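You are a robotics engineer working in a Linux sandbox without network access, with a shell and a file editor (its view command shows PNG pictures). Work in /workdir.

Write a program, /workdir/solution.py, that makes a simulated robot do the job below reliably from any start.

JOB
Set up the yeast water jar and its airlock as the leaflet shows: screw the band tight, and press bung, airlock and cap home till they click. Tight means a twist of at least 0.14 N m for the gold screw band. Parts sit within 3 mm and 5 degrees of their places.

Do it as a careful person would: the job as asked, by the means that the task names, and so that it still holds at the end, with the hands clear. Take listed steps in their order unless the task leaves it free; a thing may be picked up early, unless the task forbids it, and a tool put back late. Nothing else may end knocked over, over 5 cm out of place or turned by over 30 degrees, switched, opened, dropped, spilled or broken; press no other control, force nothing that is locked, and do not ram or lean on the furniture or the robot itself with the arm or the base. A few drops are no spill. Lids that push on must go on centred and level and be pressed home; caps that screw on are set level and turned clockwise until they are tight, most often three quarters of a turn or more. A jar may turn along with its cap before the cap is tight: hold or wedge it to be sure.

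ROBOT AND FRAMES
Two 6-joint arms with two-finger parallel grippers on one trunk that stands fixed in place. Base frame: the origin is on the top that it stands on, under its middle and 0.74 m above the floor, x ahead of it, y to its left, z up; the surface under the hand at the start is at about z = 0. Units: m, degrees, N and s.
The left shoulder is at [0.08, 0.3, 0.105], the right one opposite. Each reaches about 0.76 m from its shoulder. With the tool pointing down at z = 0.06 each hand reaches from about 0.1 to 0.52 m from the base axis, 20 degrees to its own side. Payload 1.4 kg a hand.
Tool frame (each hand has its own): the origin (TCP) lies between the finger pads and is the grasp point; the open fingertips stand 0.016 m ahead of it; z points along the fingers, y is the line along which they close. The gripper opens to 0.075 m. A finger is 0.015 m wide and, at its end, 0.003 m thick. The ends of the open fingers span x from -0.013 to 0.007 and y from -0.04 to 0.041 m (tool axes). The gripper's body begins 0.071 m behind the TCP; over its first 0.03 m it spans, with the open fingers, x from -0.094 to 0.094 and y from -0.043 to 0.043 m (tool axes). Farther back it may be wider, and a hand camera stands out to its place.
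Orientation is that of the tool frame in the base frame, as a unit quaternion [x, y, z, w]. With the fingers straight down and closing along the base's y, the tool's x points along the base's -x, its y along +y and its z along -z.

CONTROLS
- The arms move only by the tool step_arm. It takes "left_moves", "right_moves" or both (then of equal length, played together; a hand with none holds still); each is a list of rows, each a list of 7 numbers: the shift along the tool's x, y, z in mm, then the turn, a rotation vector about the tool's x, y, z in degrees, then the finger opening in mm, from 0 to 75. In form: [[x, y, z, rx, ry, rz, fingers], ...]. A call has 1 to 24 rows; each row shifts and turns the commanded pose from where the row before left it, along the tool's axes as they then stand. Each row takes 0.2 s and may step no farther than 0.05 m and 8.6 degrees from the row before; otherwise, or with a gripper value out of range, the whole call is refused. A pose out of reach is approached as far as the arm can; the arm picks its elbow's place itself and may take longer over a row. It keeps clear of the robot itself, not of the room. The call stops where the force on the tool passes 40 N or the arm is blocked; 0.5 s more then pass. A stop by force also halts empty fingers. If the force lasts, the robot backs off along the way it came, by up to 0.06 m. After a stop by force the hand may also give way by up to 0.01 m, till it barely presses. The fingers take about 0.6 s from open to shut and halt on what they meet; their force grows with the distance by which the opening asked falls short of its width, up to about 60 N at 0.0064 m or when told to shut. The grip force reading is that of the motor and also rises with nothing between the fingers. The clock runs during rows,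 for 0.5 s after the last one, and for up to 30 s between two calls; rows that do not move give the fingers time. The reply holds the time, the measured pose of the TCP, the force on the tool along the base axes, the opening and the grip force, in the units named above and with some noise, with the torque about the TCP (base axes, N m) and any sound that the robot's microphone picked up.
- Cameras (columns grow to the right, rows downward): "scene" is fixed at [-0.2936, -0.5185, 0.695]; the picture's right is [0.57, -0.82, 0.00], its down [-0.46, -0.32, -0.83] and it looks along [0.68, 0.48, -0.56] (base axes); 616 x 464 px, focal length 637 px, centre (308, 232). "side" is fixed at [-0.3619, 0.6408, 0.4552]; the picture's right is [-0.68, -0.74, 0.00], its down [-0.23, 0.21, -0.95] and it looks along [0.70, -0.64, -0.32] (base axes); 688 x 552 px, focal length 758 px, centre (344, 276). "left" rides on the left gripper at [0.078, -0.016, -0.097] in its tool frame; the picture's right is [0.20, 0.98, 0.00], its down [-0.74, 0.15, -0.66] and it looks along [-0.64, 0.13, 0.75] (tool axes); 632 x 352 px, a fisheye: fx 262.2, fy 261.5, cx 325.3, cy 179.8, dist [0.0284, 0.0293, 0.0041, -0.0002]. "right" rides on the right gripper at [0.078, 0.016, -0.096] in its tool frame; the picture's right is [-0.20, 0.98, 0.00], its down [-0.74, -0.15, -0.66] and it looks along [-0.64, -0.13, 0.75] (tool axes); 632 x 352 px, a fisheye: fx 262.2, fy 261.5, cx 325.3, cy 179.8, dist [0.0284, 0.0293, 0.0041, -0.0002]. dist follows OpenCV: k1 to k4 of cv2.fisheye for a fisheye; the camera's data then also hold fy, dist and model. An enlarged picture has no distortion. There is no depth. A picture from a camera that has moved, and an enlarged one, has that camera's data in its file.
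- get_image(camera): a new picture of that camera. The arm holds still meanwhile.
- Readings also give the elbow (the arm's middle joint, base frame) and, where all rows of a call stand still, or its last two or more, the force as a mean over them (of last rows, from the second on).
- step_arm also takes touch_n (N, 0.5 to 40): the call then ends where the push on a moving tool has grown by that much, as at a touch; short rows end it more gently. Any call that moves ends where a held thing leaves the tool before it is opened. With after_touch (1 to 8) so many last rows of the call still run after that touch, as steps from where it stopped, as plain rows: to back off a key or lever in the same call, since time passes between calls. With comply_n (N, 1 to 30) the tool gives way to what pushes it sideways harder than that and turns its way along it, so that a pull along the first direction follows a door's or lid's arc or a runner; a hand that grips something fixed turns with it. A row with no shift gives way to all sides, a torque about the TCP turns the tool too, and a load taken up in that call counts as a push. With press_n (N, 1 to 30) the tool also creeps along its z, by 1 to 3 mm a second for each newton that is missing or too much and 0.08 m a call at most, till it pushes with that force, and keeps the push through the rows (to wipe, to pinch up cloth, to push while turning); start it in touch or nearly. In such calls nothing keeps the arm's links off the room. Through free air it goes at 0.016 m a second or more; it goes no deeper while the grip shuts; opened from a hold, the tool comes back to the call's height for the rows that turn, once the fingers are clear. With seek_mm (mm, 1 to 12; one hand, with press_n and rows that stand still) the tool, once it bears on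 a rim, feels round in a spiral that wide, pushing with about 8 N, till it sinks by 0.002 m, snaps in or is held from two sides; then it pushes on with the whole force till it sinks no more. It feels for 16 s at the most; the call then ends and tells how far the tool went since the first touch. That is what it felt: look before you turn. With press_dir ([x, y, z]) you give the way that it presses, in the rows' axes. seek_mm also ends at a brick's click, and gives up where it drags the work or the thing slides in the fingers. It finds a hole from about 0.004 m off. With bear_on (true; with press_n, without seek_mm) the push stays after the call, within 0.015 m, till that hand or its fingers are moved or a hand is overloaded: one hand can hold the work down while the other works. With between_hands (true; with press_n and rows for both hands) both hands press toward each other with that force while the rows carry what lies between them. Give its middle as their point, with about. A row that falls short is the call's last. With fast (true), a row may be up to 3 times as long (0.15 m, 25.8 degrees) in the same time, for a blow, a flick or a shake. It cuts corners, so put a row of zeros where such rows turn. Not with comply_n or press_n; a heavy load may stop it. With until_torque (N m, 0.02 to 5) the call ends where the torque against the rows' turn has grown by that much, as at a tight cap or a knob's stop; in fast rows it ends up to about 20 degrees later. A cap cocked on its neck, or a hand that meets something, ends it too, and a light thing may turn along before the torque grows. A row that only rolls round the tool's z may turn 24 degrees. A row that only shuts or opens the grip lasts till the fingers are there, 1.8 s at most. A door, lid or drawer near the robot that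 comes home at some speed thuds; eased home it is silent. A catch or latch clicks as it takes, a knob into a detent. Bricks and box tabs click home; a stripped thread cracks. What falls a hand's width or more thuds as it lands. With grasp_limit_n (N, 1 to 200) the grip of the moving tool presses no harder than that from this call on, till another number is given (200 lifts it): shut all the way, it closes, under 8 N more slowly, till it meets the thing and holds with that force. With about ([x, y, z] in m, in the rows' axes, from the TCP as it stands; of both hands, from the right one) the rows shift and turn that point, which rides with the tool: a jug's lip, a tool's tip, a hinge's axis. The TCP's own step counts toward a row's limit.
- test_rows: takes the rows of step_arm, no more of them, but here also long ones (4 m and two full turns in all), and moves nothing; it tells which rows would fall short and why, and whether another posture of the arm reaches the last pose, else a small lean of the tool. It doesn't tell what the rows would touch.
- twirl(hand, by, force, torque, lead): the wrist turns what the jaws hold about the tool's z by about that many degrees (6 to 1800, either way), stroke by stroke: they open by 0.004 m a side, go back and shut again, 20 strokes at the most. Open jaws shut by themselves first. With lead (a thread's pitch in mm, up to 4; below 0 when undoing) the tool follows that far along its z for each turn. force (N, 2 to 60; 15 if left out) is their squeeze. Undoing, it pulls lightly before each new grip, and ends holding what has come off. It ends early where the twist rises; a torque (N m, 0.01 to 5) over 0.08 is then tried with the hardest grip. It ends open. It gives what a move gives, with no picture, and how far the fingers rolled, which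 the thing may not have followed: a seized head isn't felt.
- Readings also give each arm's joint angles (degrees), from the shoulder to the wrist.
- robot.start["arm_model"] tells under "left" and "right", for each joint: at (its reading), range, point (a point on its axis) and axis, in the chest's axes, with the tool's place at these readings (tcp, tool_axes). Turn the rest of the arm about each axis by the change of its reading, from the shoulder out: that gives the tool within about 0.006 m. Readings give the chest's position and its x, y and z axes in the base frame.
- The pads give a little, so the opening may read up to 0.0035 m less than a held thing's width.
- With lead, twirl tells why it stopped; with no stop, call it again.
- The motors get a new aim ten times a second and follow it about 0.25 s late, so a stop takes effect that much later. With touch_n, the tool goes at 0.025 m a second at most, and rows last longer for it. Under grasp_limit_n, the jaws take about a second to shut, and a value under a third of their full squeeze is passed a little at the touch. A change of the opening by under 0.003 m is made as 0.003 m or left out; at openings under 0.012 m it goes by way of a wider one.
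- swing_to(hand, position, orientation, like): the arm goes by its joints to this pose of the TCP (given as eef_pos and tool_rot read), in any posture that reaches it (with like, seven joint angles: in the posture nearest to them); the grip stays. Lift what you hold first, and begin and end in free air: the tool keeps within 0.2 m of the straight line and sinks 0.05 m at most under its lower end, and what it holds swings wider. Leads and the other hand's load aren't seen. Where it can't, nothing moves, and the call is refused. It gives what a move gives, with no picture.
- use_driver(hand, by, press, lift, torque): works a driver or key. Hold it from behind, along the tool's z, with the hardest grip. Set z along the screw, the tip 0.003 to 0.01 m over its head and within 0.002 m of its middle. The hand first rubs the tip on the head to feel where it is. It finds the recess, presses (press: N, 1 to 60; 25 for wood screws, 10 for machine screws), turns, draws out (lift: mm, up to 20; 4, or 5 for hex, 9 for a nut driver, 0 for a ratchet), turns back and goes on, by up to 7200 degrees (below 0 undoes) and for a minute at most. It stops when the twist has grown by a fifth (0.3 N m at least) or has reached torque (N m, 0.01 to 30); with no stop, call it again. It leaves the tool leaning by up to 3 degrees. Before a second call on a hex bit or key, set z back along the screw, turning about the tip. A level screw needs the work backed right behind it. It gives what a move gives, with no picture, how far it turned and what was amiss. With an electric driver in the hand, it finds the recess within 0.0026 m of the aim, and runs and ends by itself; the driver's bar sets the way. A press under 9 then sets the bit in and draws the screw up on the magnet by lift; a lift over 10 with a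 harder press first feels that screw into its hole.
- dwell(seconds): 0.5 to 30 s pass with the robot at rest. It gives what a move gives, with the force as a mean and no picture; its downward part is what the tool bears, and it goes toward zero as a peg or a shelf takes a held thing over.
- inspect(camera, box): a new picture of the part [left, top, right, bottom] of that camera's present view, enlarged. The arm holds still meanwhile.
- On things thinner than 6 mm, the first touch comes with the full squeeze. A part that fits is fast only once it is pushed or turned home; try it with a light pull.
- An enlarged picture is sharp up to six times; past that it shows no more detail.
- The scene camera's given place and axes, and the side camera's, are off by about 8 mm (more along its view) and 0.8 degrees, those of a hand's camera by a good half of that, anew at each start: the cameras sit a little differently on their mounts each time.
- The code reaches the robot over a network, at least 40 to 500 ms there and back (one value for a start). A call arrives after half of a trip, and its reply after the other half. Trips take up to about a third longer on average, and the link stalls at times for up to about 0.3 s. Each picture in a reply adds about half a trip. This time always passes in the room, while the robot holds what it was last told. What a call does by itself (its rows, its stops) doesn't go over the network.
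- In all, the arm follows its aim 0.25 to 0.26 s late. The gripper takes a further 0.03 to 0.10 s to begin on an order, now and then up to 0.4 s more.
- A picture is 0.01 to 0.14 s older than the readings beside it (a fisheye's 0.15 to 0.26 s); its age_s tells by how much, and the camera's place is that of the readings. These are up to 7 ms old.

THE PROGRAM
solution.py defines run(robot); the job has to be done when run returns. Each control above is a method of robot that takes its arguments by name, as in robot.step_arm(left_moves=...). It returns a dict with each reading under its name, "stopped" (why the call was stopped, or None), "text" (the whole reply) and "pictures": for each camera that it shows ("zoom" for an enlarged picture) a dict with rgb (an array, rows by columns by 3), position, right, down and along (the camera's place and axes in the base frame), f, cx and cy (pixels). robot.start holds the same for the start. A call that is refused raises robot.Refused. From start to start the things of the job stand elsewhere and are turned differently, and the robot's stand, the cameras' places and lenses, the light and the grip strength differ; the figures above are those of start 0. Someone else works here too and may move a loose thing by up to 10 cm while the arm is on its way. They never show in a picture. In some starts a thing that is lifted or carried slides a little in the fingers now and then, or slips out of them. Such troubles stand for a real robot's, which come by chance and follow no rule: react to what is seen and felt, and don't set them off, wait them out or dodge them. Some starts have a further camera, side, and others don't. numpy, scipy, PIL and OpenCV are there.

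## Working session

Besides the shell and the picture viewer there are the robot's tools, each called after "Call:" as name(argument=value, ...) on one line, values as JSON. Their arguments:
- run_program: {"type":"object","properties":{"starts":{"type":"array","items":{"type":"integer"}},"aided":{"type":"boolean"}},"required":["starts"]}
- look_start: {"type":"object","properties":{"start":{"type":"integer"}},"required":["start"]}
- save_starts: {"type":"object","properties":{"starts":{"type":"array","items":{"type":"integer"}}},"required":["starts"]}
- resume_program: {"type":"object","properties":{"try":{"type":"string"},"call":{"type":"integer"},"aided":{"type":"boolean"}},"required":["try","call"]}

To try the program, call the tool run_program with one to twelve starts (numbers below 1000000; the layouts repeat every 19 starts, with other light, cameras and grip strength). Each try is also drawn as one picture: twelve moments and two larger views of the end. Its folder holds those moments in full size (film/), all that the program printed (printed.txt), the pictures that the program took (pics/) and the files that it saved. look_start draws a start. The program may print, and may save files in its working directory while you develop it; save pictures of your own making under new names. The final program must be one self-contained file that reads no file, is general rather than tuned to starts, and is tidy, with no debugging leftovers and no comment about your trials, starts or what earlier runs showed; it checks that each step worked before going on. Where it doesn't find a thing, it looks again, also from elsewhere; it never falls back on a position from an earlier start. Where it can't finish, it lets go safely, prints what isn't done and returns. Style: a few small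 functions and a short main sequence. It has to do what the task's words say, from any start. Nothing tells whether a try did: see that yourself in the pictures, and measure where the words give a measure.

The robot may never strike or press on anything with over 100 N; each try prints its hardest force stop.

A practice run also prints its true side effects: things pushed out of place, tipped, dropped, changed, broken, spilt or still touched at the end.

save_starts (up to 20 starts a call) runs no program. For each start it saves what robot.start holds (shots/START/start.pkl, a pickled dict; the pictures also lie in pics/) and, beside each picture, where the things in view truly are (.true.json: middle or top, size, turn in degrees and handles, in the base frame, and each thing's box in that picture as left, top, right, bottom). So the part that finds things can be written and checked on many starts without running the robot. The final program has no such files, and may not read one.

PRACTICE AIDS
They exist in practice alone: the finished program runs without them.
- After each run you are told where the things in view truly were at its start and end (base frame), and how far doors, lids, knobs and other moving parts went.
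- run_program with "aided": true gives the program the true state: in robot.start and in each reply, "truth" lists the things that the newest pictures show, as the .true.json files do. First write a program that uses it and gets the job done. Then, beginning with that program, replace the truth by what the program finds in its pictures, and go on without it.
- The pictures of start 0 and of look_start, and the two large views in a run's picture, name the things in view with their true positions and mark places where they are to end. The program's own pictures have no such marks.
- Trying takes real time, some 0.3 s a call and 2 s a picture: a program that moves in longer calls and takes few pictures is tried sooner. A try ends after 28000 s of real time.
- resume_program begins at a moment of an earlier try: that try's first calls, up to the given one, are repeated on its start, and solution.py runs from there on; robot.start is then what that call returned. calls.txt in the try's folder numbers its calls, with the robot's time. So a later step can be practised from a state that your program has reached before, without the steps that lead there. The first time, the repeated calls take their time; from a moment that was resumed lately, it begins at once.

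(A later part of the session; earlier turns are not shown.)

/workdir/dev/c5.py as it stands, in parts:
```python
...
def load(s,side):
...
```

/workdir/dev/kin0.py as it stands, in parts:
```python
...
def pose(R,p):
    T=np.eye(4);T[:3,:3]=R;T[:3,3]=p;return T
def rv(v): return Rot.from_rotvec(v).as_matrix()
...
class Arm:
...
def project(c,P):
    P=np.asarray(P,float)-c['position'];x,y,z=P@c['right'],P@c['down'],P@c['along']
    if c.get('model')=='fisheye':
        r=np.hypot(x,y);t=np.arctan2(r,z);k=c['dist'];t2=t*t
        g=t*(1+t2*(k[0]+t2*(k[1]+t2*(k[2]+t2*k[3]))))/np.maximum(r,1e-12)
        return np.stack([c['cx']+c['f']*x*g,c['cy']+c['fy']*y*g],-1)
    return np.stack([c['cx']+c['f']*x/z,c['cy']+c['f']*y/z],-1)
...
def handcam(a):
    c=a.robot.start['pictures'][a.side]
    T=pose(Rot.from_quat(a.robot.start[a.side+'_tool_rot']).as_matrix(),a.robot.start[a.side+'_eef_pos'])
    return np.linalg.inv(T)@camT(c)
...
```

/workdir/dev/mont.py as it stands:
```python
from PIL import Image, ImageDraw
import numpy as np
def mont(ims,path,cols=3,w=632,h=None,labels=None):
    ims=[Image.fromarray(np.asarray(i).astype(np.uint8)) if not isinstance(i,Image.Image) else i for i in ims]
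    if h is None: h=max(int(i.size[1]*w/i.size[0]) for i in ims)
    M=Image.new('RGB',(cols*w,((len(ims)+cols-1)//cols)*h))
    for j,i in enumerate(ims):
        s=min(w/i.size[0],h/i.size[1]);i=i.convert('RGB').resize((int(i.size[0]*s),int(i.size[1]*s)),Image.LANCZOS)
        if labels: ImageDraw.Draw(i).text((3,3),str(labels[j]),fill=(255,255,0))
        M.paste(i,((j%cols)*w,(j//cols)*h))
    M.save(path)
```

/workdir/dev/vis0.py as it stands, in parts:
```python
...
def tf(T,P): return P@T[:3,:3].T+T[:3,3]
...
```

View /workdir/pics/w0.png

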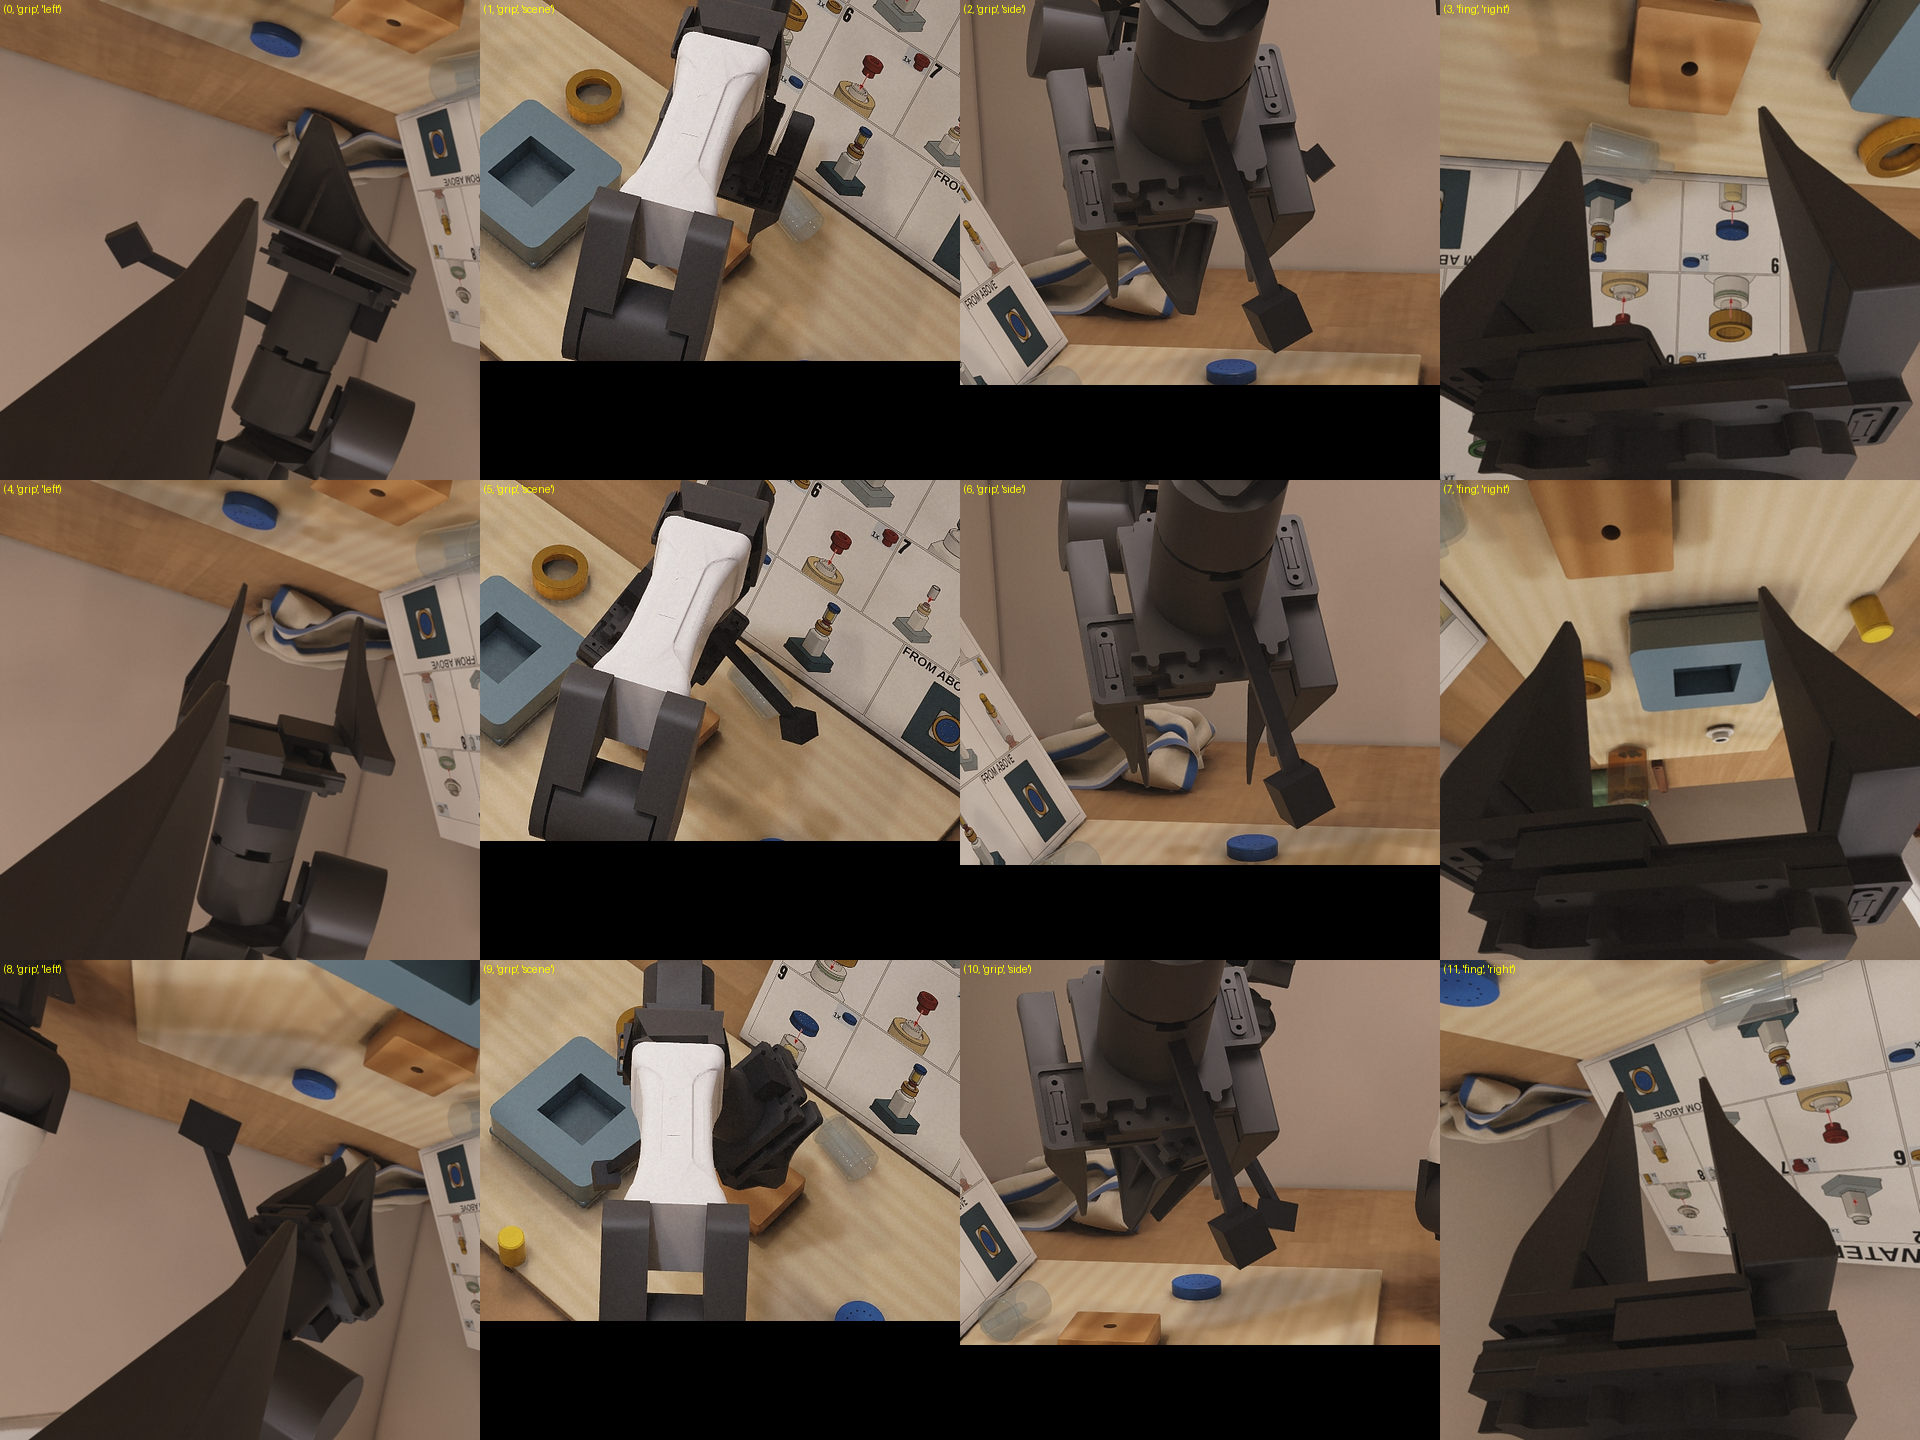

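View /workdir/pics/w12.png

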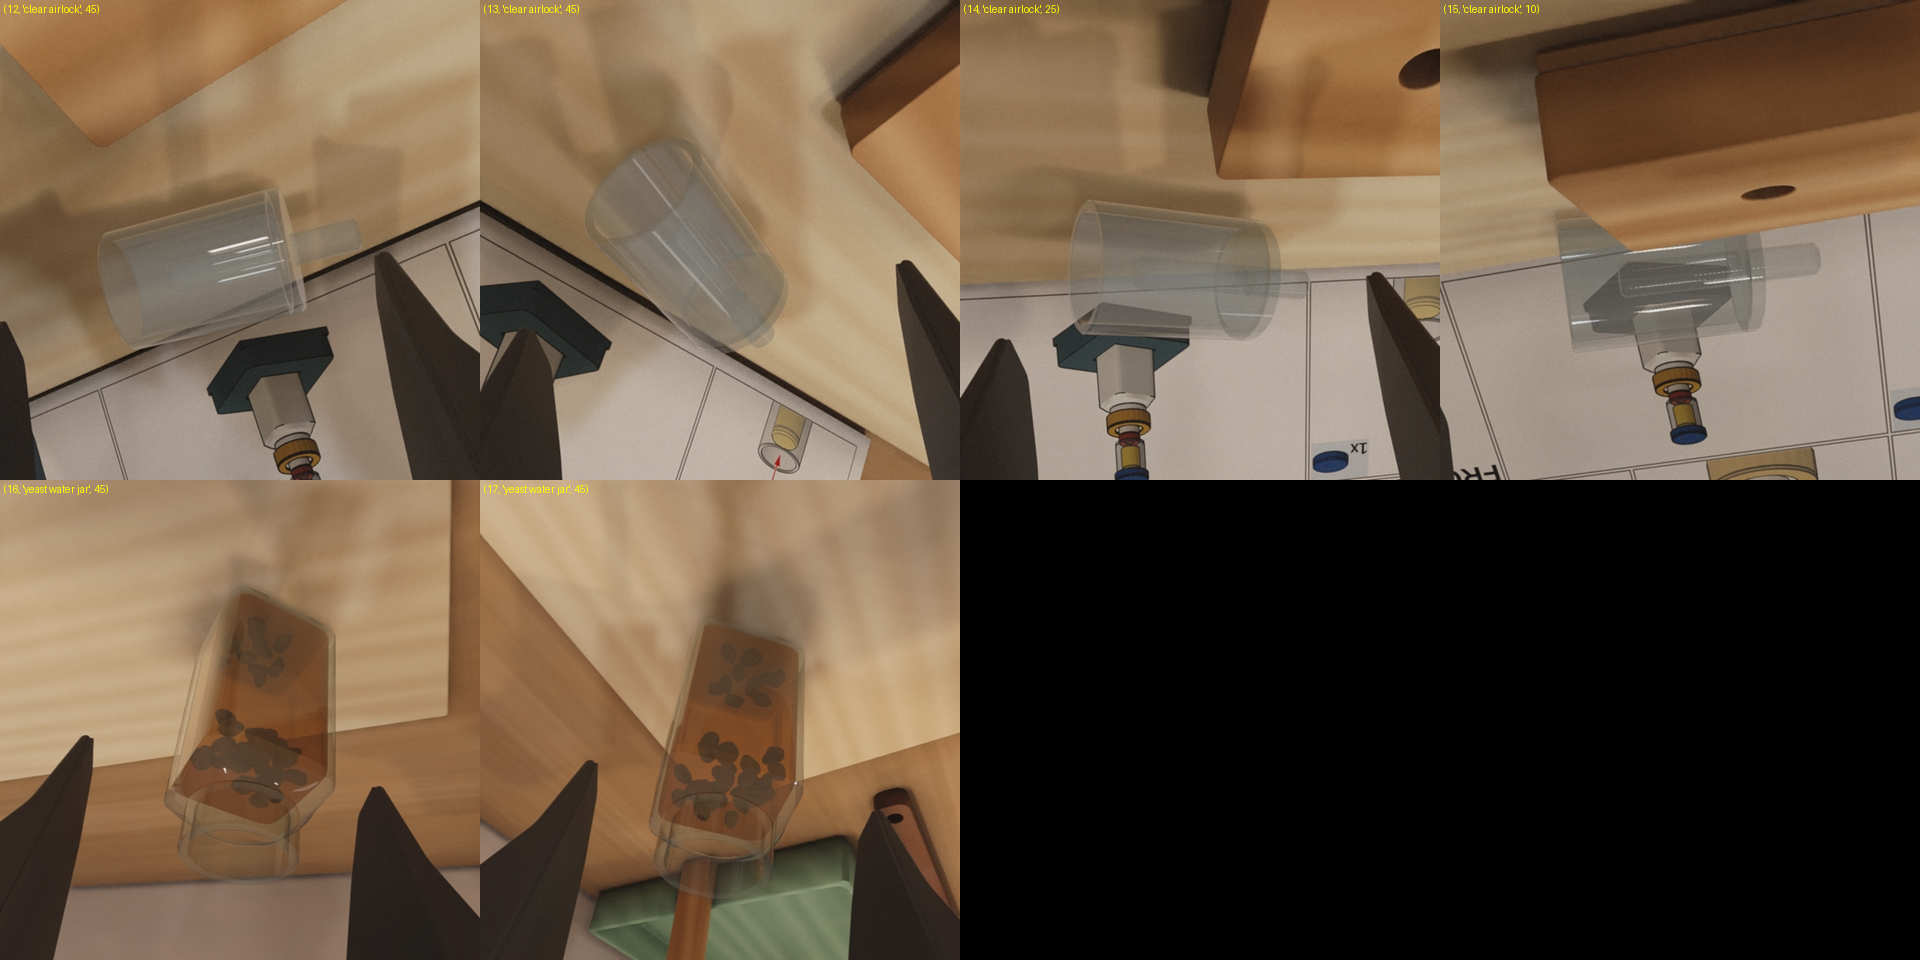

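```bash
cd /workdir; cat solution.py; cat dev/c5.py; cat dev/dims.py; cat dev/c3.py
```

```text
import sys;sys.path.insert(0,'/workdir/dev')
from kin0 import *
np.set_printoptions(linewidth=200,suppress=True,precision=2)
def extra(r): return [l for l in r['text'].split('\n') if not l.startswith(('left_','right_','chest','time_s','left joints','right joints'))]
D=np.radians([0.5,0.65,0.87,0.85,0.75,0.7])
def run(robot):
    th={t['name']:t for t in robot.start['truth']}
    a=Arm(robot,'right');b=Arm(robot,'left');out=[];log=[]
    def rep(tag,r):
        qc=a.ik(a.cmd);q=a.ik(a.T)
        print(tag,r['time_s'],'lag',np.degrees(qc-q),extra(r))
    park=lambda a:a.ik(pose(down(0,30),[0.26,a.pt[0][1],0.25]),a.at)
    for x in (a,b):
        x.go(pose(x.cmd[:3,:3],x.cmd[:3,3]+[-0.03,0,0.02]));x.goq(park(x))
    T=pose(down(40,30),[0.33,-0.08,0.18]);a.goq(a.ik(T))
    rng=np.random.default_rng(0)
    for k in range(8):
        G=pose(T[:3,:3],T[:3,3]+rng.uniform(-0.004,0.004,3));print('goal')
        for it in range(5):
            q=a.ik(a.T);qc=a.ik(a.cmd);Jm=a.fk(q,True)[1]
            e=np.r_[G[:3,3]-a.T[:3,3],Rot.from_matrix(G[:3,:3]@a.T[:3,:3].T).as_rotvec()]
            if it<2: dq=np.linalg.solve(Jm,e)
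            else: dq=np.zeros(6);dq[3:5]=np.linalg.solve(Jm[:2,3:5],e[:2])
            s=np.sign(dq)*(np.abs(dq)>np.radians(0.12 if it<2 else 0.04))
            qc=np.where(s!=0,q+dq+s*np.maximum((qc-q)*s,0.9*D),q)
            r=a.send([a.fk(qc)]*3);q1=a.ik(a.T)
            print('  want',np.degrees(dq),'got',np.degrees(q1-q),'lag',np.degrees(qc-q1),'err',(G[:3,3]-a.T[:3,3])*1e3,np.round(np.degrees(Rot.from_matrix(G[:3,:3]@a.T[:3,:3].T).magnitude()),2))
    # gripper pictures
    b.goq(b.ik(pose(down(-70,50),[0.27,0.14,0.22]),b.at));b.read(robot.dwell(seconds=0.5))
    for yaw,tilt,op in ((20,10,75),(100,20,75),(-30,45,30)):
        a.open=op;a.goq(a.ik(pose(down(yaw,tilt),[0.33,-0.17,0.13]),a.at));a.read(robot.dwell(seconds=1))
        for cam,c in (('left',cam_now(b)),('scene',robot.start['pictures']['scene']),('side',robot.start['pictures']['side'])):
            P=(a.T@[0,0,-0.07,1])[:3]
            try: out.append(('grip',cam,a.r,None,zoom(robot,cam,c,P,0.30)['pictures']['zoom']))
            except robot.Refused as e: print(e)
        out.append(('fing','right',a.r,None,robot.inspect(camera='right',box=[190,80,470,352])['pictures']['zoom']))
    a.goq(park(a));b.goq(park(b))
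    for x,n in ((a,'clear airlock'),(b,'yeast water jar'),(b,'green-rimmed raisin strainer')):
        P=th[n]['centre'];big=max(th[n]['size'])
        for elev,daz in ((65,0),(45,-40),(45,40),(25,0),(10,-20)):
            for dist in np.arange(0.17+big*0.5,0.4,0.02):
                T=view_pose(x,P,elev,dist,daz,12); q=x.ik(T,x.at)
                cam=(T@handcam(x))[:3,3]
                if x.margin(q)>1 and T[2,3]>(0.16 if big>0.1 else 0.08) and cam[2]>0.08 and np.hypot(*(cam-x.pt[0])[:2])>0.13: break
            else:
                print('skip',n,elev);continue
            x.open=75;r=x.goq(q);print(extra(r)); x.read(robot.dwell(seconds=0.5))
            out.append((n,elev,x.r,None,zoom(robot,x.side,cam_now(x),P,big*1.2+0.04)['pictures']['zoom']))
        x.goq(park(x))
    r=a.go(pose(down(0,0),[0.36,-0.2,0.22]));rep('short',r);print([k for k in r if not k.startswith(('left_','right_'))])
    r=a.send([a.cmd]);rep('short',r)
    pickle.dump(out,open('views.pkl','wb'))
import sys;sys.path.insert(0,'/workdir/dev')
from vis0 import *
from kin0 import *
np.set_printoptions(linewidth=200,suppress=True,precision=2)
def log(D): return np.r_[D[:3,3],Rot.from_matrix(D[:3,:3]).as_rotvec()]
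def grav(a,q):
    """gravity torques for nominal masses"""
    T=np.eye(4);A=[];P=[];Ts=[]
    for ax,p,d in zip(a.ax,a.pt,q-a.at):
        A.append(T[:3,:3]@ax);P.append(T[:3,:3]@p+T[:3,3]);R=rv(ax*d);T=T@pose(R,p-R@p);Ts.append(T)
    Tt=T@a.T0
    M=[(1,1.2,(P[1]+P[2])/2),(2,1.0,(P[2]+P[3])/2),(3,0.4,(P[3]+P[4])/2),(4,0.35,P[5]),(5,0.7,tf(Tt,np.array([-0.03,0,-0.09])))]
    return np.array([sum(m*np.cross(c-P[j],[0,0,-9.81])@A[j] for k,m,c in M if k>=j) for j in range(6)])
def load(s,side):
    st,cal=pickle.load(open(f'/workdir/dev/cal{s}.pkl','rb'))
    class Rb: start=st
    a=Arm(Rb,side);X=handcam(a);D=[]
    for sd,q,q0,r,Cr,C,ql,ql2 in cal:
        if sd!=side or ql<0.75 or ql2<0.7: continue
        qm=a.ik(Cr@np.linalg.inv(X),q)
        D.append(dict(qc=q,q=qm,qr=np.radians(r[side+'_joint angles'])[J],dir=np.sign(q-q0),g=grav(a,qm),C=C,F=r[side+'_contact_force']))
    return a,X,D
if __name__=='__main__':
  for s in (3,22,41):
    for side in ('left','right'):
        a,X,D=load(s,side)
        print('==',s,side,len(D),'fk-vs-reading',np.degrees(np.std([d['q']-d['qr'] for d in D],0)))
        print(' lag*dir',np.degrees(np.mean([(d['qc']-d['q'])*d['dir'] for d in D],0)),np.degrees(np.std([(d['qc']-d['q'])*d['dir'] for d in D],0)),'mean',np.degrees(np.mean([(d['qc']-d['q']) for d in D],0)))
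        for name,use in (('off+cam',[1,0,0,0]),('+sag',[1,1,0,0]),('+sag+backlash',[1,1,1,0]),('+sag+bl+base',[1,1,1,1])):
            def res(x):
                o=[]
                for d in D:
                    q=d['q']+x[6:12]+use[1]*x[12:18]*d['g']+use[2]*x[18:24]*d['dir']
                    o.append(log(np.linalg.inv(d['C'])@delta(use[3]*x[24:30])@a.fk(q)@X@delta(x[:6]))*[1e3,1e3,1e3,200,200,200])
                return np.r_[np.concatenate(o),x*10]
            r=least_squares(res,np.zeros(30),loss='soft_l1');e=r.fun[:-30].reshape(-1,6);x=r.x
            print(' ',name,'rms mm',np.sqrt((e[:,:3]**2).mean(0)),'deg',np.sqrt((e[:,3:]**2).mean(0))/200*57.3)
        print('   cam',x[:3]*1e3,np.degrees(x[3:6]),'off',np.degrees(x[6:12]),'\n   sag',np.degrees(x[12:18]),'bl',np.degrees(x[18:24]),'base',x[24:27]*1e3,np.degrees(x[27:30]))
import sys;sys.path.insert(0,'/workdir/dev')
from vis0 import *
from mont import *
import pickle,glob,json
o=pickle.load(open(glob.glob('/workdir/runs/005*/views.pkl')[0],'rb'))+pickle.load(open(glob.glob('/workdir/runs/004*/views.pkl')[0],'rb'))
th={t['name']:t for t in json.load(open('/workdir/shots/0/pics/000_scene.true.json'))['things']}
def unrolled(c,P,size=0.08,ppm=10):
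    """the picture on a vertical plane through P facing the camera"""
    d=np.array(P)-c['position'];d/=np.linalg.norm(d);r=np.cross(d,[0,0,1.]);r/=np.linalg.norm(r);up=np.cross(r,d)
    n=int(size*1000*ppm);g=(np.arange(n)-n/2)/ppm/1000
    X=np.array(P)+g[None,:,None]*r-g[:,None,None]*up
    u=(project(c,X)-.5).astype(np.float32)
    im=cv2.remap(c['rgb'],u[...,0],u[...,1],cv2.INTER_CUBIC)
    return im,np.degrees(np.arcsin(-d[2]))
if __name__=='__main__':
    ims=[];lab=[]
    for i in (2,13,14,15,16,18):
        im,e=unrolled(o[i][4],th[o[i][0]]['centre'],0.08,8);im=im.copy()
        for k in range(0,640,40):
            for j in range(0,640,40): im[k,j]=(0,255,255)
        ims.append(im);lab.append((o[i][0],round(e,1)))
    mont(ims,'/workdir/pics/w.png',cols=3,w=640,labels=lab)
import sys;sys.path.insert(0,'/workdir/dev')
from shapes0 import *
from mont import *
import pickle
s=sys.argv[1]
st,o=pickle.load(open(f'/workdir/runs/006_start{s}/views.pkl','rb'))
W=[(stand(29.73,27.5,12.5,65),at(.3,.02,.012)),(rest,at(.36,-.145,.012)),(board,at(.32,.02,0))]
out=[];ims=[]
for side,q,q0,r,c,tr in o:
    c1=shifted(c,W[:1],40,1.2);C=camT(c1)
    x,sd,ql=fit(lambda x:[(withT(c,C@delta(x)),W[:1])],np.zeros(6),[.01]*3+[.05]*3,Ls=(8,6,4,3,2),px=4)
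    C=C@delta(x)
    x,sd,ql2=fit(lambda x:[(withT(c,C@delta(x)),W)],np.zeros(6),[.01]*3+[.05]*3,Ls=(4,3,2,2),px=4)
    C=C@delta(x);D=np.linalg.inv(camT(c))@C
    print(side,np.round(D[:3,3]*1e3,1),np.round(Rot.from_matrix(D[:3,:3]).as_rotvec(degrees=True),2),'refine',np.round(np.linalg.norm(x[:3])*1e3,1),np.round(np.linalg.norm(x[3:])*57,2),round(ql,2),round(ql2,2))
    out.append((side,q,q0,r,camT(c),C,ql,ql2));ims.append(draw(withT(c,C),W,1,3))
pickle.dump((st,out),open(f'/workdir/dev/cal{s}.pkl','wb'))
mont(ims[::6],'/workdir/pics/w.png',cols=3)
```

```bash
cd /workdir; cat > dev/g1.py <<'E'
import sys;sys.path.insert(0,'/workdir/dev')
from vis0 import *
from mont import *
import pickle
o=pickle.load(open('/workdir/runs/008_start3/views.pkl','rb'))
ims=[]
for i in (0,4,3,11):
    n,tag,r,_,c=o[i]
    T=pose(Rot.from_quat(r['right_tool_rot']).as_matrix(),r['right_eef_pos'])
    e=tf(np.linalg.inv(T),c['position']);print(i,e,r['right_finger_gap'])
    g=r['right_finger_gap']/2
    # rectify on plane y=const (finger inner face) or x=0
    xs=np.arange(-0.13,0.13,0.0004);zs=np.arange(-0.22,0.04,0.0004)
    X,Z=np.meshgrid(xs,zs)
    if i==0: P=np.stack([X,X*0+np.sign(e[1])*g,Z],-1)
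    elif i==4: P=np.stack([X*0,X,Z],-1)
    else: P=np.stack([X,X*0-g,Z],-1)
    u=(project(c,tf(T,P))-.5).astype(np.float32)
    im=cv2.remap(c['rgb'],u[...,0],u[...,1],cv2.INTER_CUBIC)
    im=(255*(im/255.)**0.6).astype(np.uint8)
    for k in range(0,650,25):
        for j in range(0,650,25): im[k,j]=(0,255,255)
    cv2.circle(im,(325,550),3,(255,0,0))
    ims.append(im)
mont(ims,'/workdir/pics/w.png',cols=2,w=900)
E
python3 dev/g1.py
```

```text
0 [-0.05517328  0.43705631 -0.07751664] 0.075
4 [-0.44435323  0.0553827   0.05085845] 0.075
3 [ 0.07852317  0.01656129 -0.09568723] 0.075
11 [ 0.07904172  0.01629378 -0.09619818] 0.0298
```

View /workdir/pics/w.png

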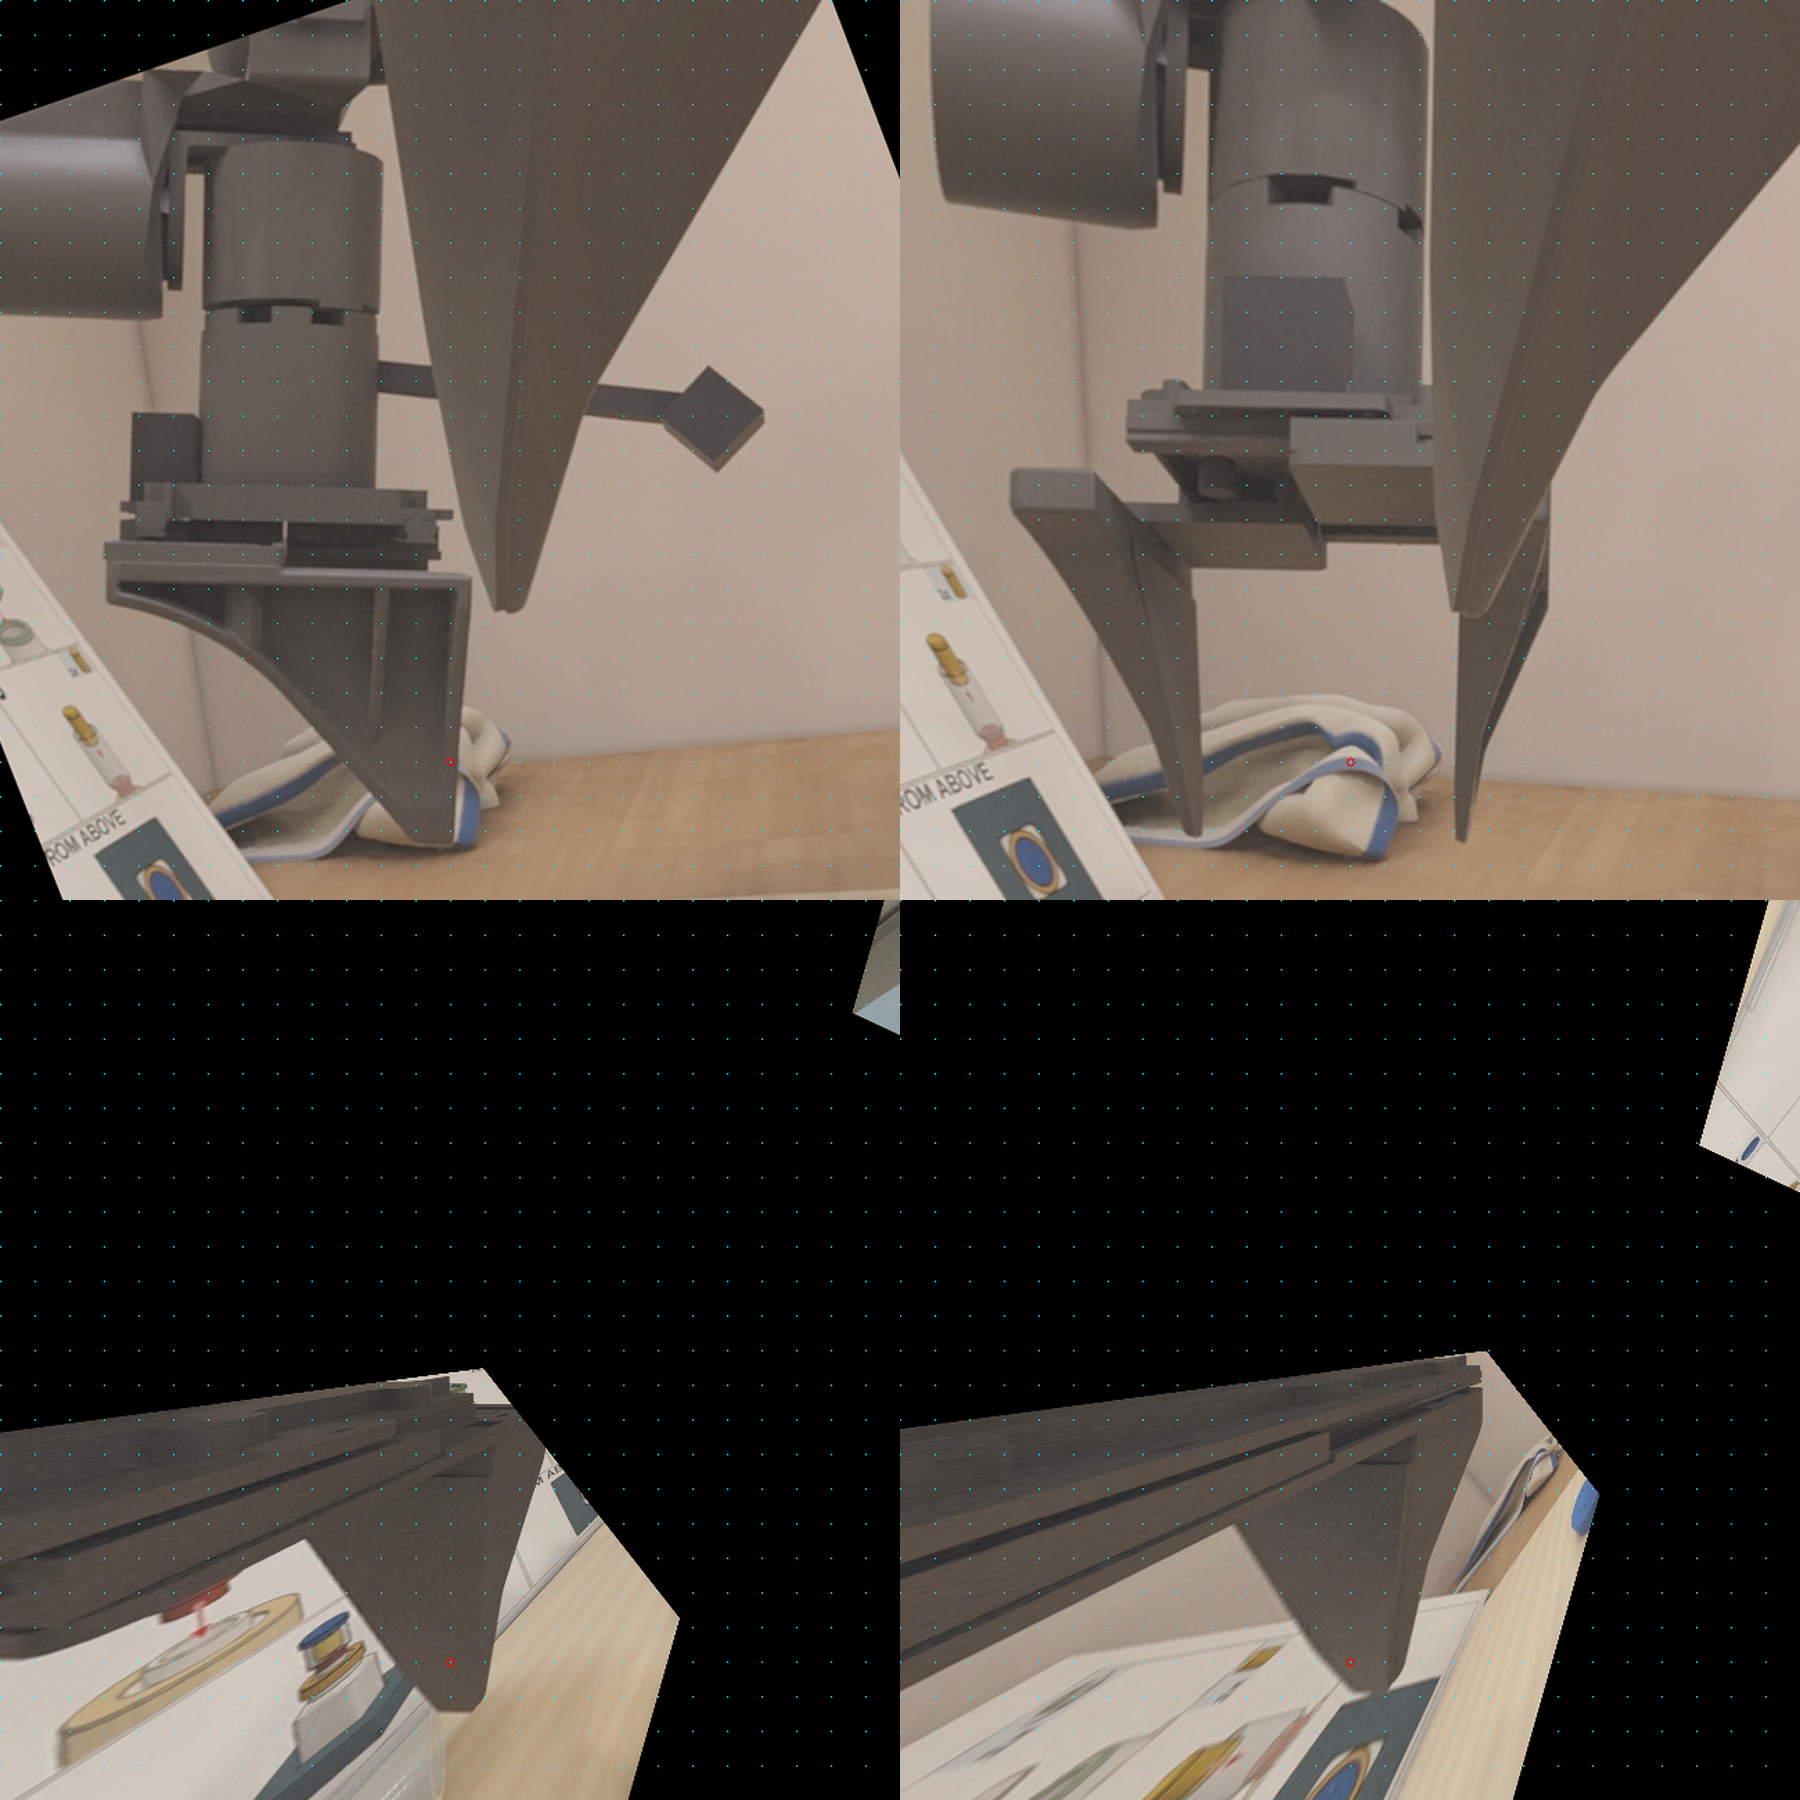

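```bash
cd /workdir; cat > dev/k1.py <<'E'
import sys;sys.path.insert(0,'/workdir/dev')
from kin0 import *
np.set_printoptions(linewidth=200,suppress=True,precision=5)
for s in (0,7):
  st=pickle.load(open(f'/workdir/shots/{s}/start.pkl','rb'))
  class Rb: start=st
  for side in ('left','right'):
    a=Arm(Rb,side)
    if s==0 and side=='left': print(st['arm_model'][side]); print({k:v for k,v in st['pictures'][side].items() if k!='rgb'}); print([k for k in st])
    q=np.radians([0,0,0,0,90,0]);T=np.eye(4)
    for ax,p,d in zip(a.ax,a.pt,q-a.at):
        print(T[:3,:3]@ax,T[:3,:3]@p+T[:3,3]);R=rv(ax*d);T=T@pose(R,p-R@p)
    print(T@a.T0); print(handcam(a))
E
python3 dev/k1.py; head -c 3000 runs/008_start3/printed.txt
```

```text
{'at': [0.64, 25.1, 0.0, 76.88, 78.75, 89.21, 1.15], 'range': [[-148.0, 173.0], [-88.0, 118.0], [0.0, 0.0], [2.0, 175.0], [-88.0, 88.0], [2.0, 178.0], [-118.0, 118.0]], 'point': [[0.06, 0.3, -0.0409], [0.08, 0.2998, 0.0], [0.08, 0.2998, 0.0], [0.192, 0.2985, 0.2391], [0.4441, 0.2957, 0.2469], [0.4826, 0.2953, 0.1724], [0.4427, 0.2952, 0.1376]], 'axis': [[0.0, 0.0, -1.0], [0.0112, 0.9999, 0.0], [0.0, 0.0, 0.0], [0.0112, 0.9999, 0.0], [0.0112, 0.9999, 0.0], [0.9999, -0.0112, -0.0127], [0.0129, 0.0137, 0.9998]], 'slides': [False, False, False, False, False, False, False], 'tcp': [0.397, 0.293, 0.0072], 'tool_axes': [[-0.9999, -0.0088, 0.013], [-0.009, 0.9999, -0.0136], [-0.0129, -0.0137, -0.9998]]}
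{'position': array([0.3201, 0.2778, 0.2101]), 'right': array([-0.2112,  0.9774, -0.01  ]), 'down': array([0.7467, 0.1679, 0.6435]), 'along': array([ 0.6307,  0.1284, -0.7654]), 'f': 262.2, 'cx': 325.3, 'cy': 179.8, 'fy': 261.5, 'dist': array([ 0.0284,  0.0293,  0.0041, -0.0002]), 'model': 'fisheye', 'age_s': 0.247}
['stopped', 'text', 'time_s', 'left_eef_pos', 'left_tool_rot', 'left_contact_force', 'left_wrist_torque', 'left_finger_gap', 'left_grip_force', 'left_joint angles', 'left_elbow', 'right_eef_pos', 'right_tool_rot', 'right_contact_force', 'right_wrist_torque', 'right_finger_gap', 'right_grip_force', 'right_joint angles', 'right_elbow', 'chest position', 'chest axes', 'pictures', 'arm_model']
[ 0.  0. -1.] [0.06   0.3    0.0641]
[0.00003 1.      0.     ] [0.08    0.30002 0.105  ]
[0.00003 1.      0.     ] [0.08001 0.29998 0.36904]
[ 0.00003  1.      -0.     ] [0.02004 0.3     0.61404]
[-1.       0.00003 -0.00004] [-0.0194   0.30004  0.68804]
[-0.00001  0.00006 -1.     ] [0.02005 0.29997 0.72335]
[[ 1.      -0.00003 -0.       0.06406]
 [ 0.00003  1.      -0.00006  0.29995]
 [ 0.       0.00006  1.       0.85435]
 [ 0.       0.       0.       1.     ]]
[[ 0.20332 -0.74019 -0.64088  0.07829]
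 [ 0.97912  0.15287  0.13396 -0.01594]
 [-0.00121 -0.65467  0.75593 -0.09675]
 [ 0.       0.       0.       1.     ]]
[0. 0. 1.] [ 0.06   -0.3     0.0641]
[0.00003 1.      0.     ] [ 0.08    -0.29999  0.105  ]
[0.00003 1.      0.     ] [ 0.08002 -0.29998  0.36901]
[0.00003 1.      0.     ] [ 0.02005 -0.29994  0.61403]
[ 1.      -0.00003 -0.00004] [-0.0194  -0.29999  0.68797]
[ 0.0001  -0.00002  1.     ] [ 0.02003 -0.30004  0.72326]
[[ 1.      -0.00003  0.00005  0.06412]
 [ 0.00003  1.      -0.00005 -0.30003]
 [-0.00005  0.00005  1.       0.85429]
 [ 0.       0.       0.       1.     ]]
[[-0.20175 -0.73977 -0.64192  0.07825]
 [ 0.97942 -0.15289 -0.13172  0.01564]
 [-0.00073 -0.65526  0.75537 -0.09589]
 [ 0.       0.       0.       1.     ]]
[ 0.  0. -1.] [0.06   0.3    0.0641]
[0.00005 1.      0.     ] [0.08    0.30001 0.105  ]
[0.00005 1.      0.     ] [0.08001 0.30001 0.36908]
[ 0.00005  1.      -0.     ] [0.02003 0.30001 0.61405]
[-1.       0.00005  0.00003] [-0.0195   0.30003  0.68812]
[ 0.      -0.00005 -1.     ] [0.02001 0.30004 0.72336]
[[ 1.      -0.00002  0.       0.06403]
 [ 0.00002  1.       0.00005  0.3    ]
 [-0.      -0.00005  1.       0.85438]
 [ 0.       0.       0.       1.     ]]
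[[ 0.20291 -0.73847 -0.64295  0.07839]
 [ 0.97921  0.15335  0.1329  -0.01554]
 [ 0.00034 -0.65662  0.75427 -0.09658]
 [ 0.       0.       0.       1.     ]]
[0. 0. 1.] [ 0.06   -0.3     0.0641]
[0.0001 1.     0.    ] [ 0.08    -0.30001  0.105  ]
[0.0001 1.     0.    ] [ 0.07998 -0.29997  0.36907]
[ 0.0001  1.     -0.    ] [ 0.01997 -0.29993  0.61409]
[ 1.      -0.0001  -0.00011] [-0.01945 -0.30002  0.68811]
[0.00008 0.00004 1.     ] [ 0.02002 -0.29995  0.72341]
[[ 1.       0.00013  0.0001   0.06398]
 [-0.00013  1.       0.00002 -0.30002]
 [-0.0001  -0.00002  1.       0.85448]
 [ 0.       0.       0.       1.     ]]
[[-0.20187 -0.73955 -0.64209  0.07805]
 [ 0.97938 -0.15244 -0.13239  0.01569]
 [ 0.00009 -0.65562  0.7551  -0.09569]
 [ 0.       0.       0.       1.     ]]
goal
  want [-0.64  0.65  0.29 -2.18  0.25 -1.35] got [-0.69  0.2   0.77 -2.77 -0.02 -1.32] lag [-0.39  1.31  0.3  -0.78  0.95 -1.03] err [ 0.2  -0.34 -0.67] 0.59
  want [ 0.06  0.46 -0.48  0.56  0.26 -0.03] got [0.09 0.88 0.07 0.2  0.51 0.03] lag [-0.09  0.89 -1.33  1.13  0.69 -0.03] err [-0.4   0.36  5.03] 0.65
  want [ 0.    0.    0.    0.02 -0.18  0.  ] got [ 0.07  0.08 -0.16  0.12 -0.24  0.02] lag [-0.07 -0.08  0.16 -0.12 -0.62 -0.02] err [ 0.2  -0.64  4.73] 0.64
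  want [0.   0.   0.   0.06 0.21 0.  ] got [-0.06 -0.06  0.1  -0.08  0.24 -0.01] lag [ 0.06  0.06 -0.1   0.91  0.65  0.01] err [-0.4   0.26  4.83] 0.65
  want [ 0.    0.    0.    0.04 -0.16  0.  ] got [ 0.05  0.07 -0.06  0.03 -0.25  0.  ] lag [-0.05 -0.07  0.06 -0.03 -0.58 -0.  ] err [ 0.1  -0.64  4.93] 0.64
goal
  want [ 1.13 -0.57 -1.96  1.87  0.58  1.  ] got [ 1.37 -0.08 -1.47  1.58  0.68  0.82] lag [ 0.21 -1.07 -1.27  1.05  0.58  0.81] err [ 0.73 -0.69  5.2 ] 0.78
  want [-0.23 -0.42 -0.56  0.3  -0.08  0.18] got [-0.36 -0.23 -0.51  0.35 -0.09 -0.  ] lag [-0.32 -1.27 -1.32  1.    0.09  1.  ] err [-0.47  0.81  1.5 ] 0.32
  want [ 0.    0.    0.   -0.04 -0.32  0.  ] got [ 0.05  0.13 -0.04  0.06 -0.31 -0.09] lag [-0.05 -0.13  0.04 -0.06 -0.68  0.09] err [ 0.23 -0.09  2.1 ] 0.57
  want [ 0.    0.    0.   -0.03  0.08  0.  ] got [-0.04 -0.08  0.11 -0.11  0.18  0.14] lag [ 0.04  0.08 -0.11  0.11  0.57 -0.14] err [-0.17  0.41  2.1 ] 0.38
  want [ 0.    0.    0.   -0.03 -0.14  0.  ] got [ 0.09  0.08 -0.1   0.11 -0.15 -0.09] lag [-0.09 -0.08  0.1  -0.11 -0.67  0.09] err [ 0.43 -0.29  2.1 ] 0.57
goal
  want [-0.64  0.27  0.07 -0.8  -0.04 -0.35] got [-0.89  0.09  0.13 -0.34  0.09 -0.32] lag [-0.2   0.76 -0.13 -1.22 -0.09 -0.66] err [ 0.55  2.94 -0.05] 0.49
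  want [ 0.26  0.18 -0.06 -0.46 -0.13 -0.02] got [ 0.31  0.05 -0.03 -0.98 -0.16  0.16] lag [ 0.4   0.9   0.03 -0.7  -0.65 -0.16] err [-1.05 -1.56 -1.35] 0.64
  want [0.   0.   0.   0.45 0.19 0.  ] got [-0.16 -0.15  0.12 -0.01  0.19 -0.1 ] lag [ 0.16  0.15 -0.12  1.22  0.67  0.1 ] err [-1.65  0.04 -1.55] 0.72
  want [ 0.    0.    0.    0.31 -0.37  0.  ] got [-0.05  0.05 -0.06  0.67 -0.24  0.05] lag [ 0.05 -0.05  0.06  0.87 -0.81 -0.05] err [ 0.45  1.24 -0.65] 0.27
  want [ 0.    0.    0.   -0.28 -0.23  0.  ] got [-0.06  0.08 -0.08  0.01 -0.41 -0.07] lag [ 0.06 -0.08  0.08 -1.05 -0.63  0.07] err [ 0.65  0.44 -0.65] 0.45
goal
  want [ 0.01  0.53  0.62 -1.14  0.37 -0.25] got [ 0.05  0.15  0.56 -1.05  0.47 -0.12] lag [-0.05  0.97  0.84 -1.15  0.57 -0.77] err [ 0.58  0.43 -2.38] 0.37
  want [-0.04  0.39  0.04 -0.09 -0.1  -0.14] got [ 0.1   0.31  0.04 -0.08  0.02 -0.13] lag [-0.1   1.04 -0.04  0.08 -0.02 -0.77] err [ 0.38 -0.27 -0.48] 0.15
  want [ 0.    0.    0.   -0.03  0.16  0.  ] got [-0.07  0.   -0.07  0.07 -0.03 -0.06] lag [ 0.07 -0.    0.07 -0.07  0.86  0.06] err [ 0.18  0.03 -0.78] 0.15
  want [ 0.    0.    0.   -0.04  0.03  0.  ] got [ 0.04 -0.02  0.02 -0.    0.02  0.03] lag [-0.04  0.02 -0.02  0.   -0.02 -0.03] err [ 0.38 -0.07 -0.78] 0
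```

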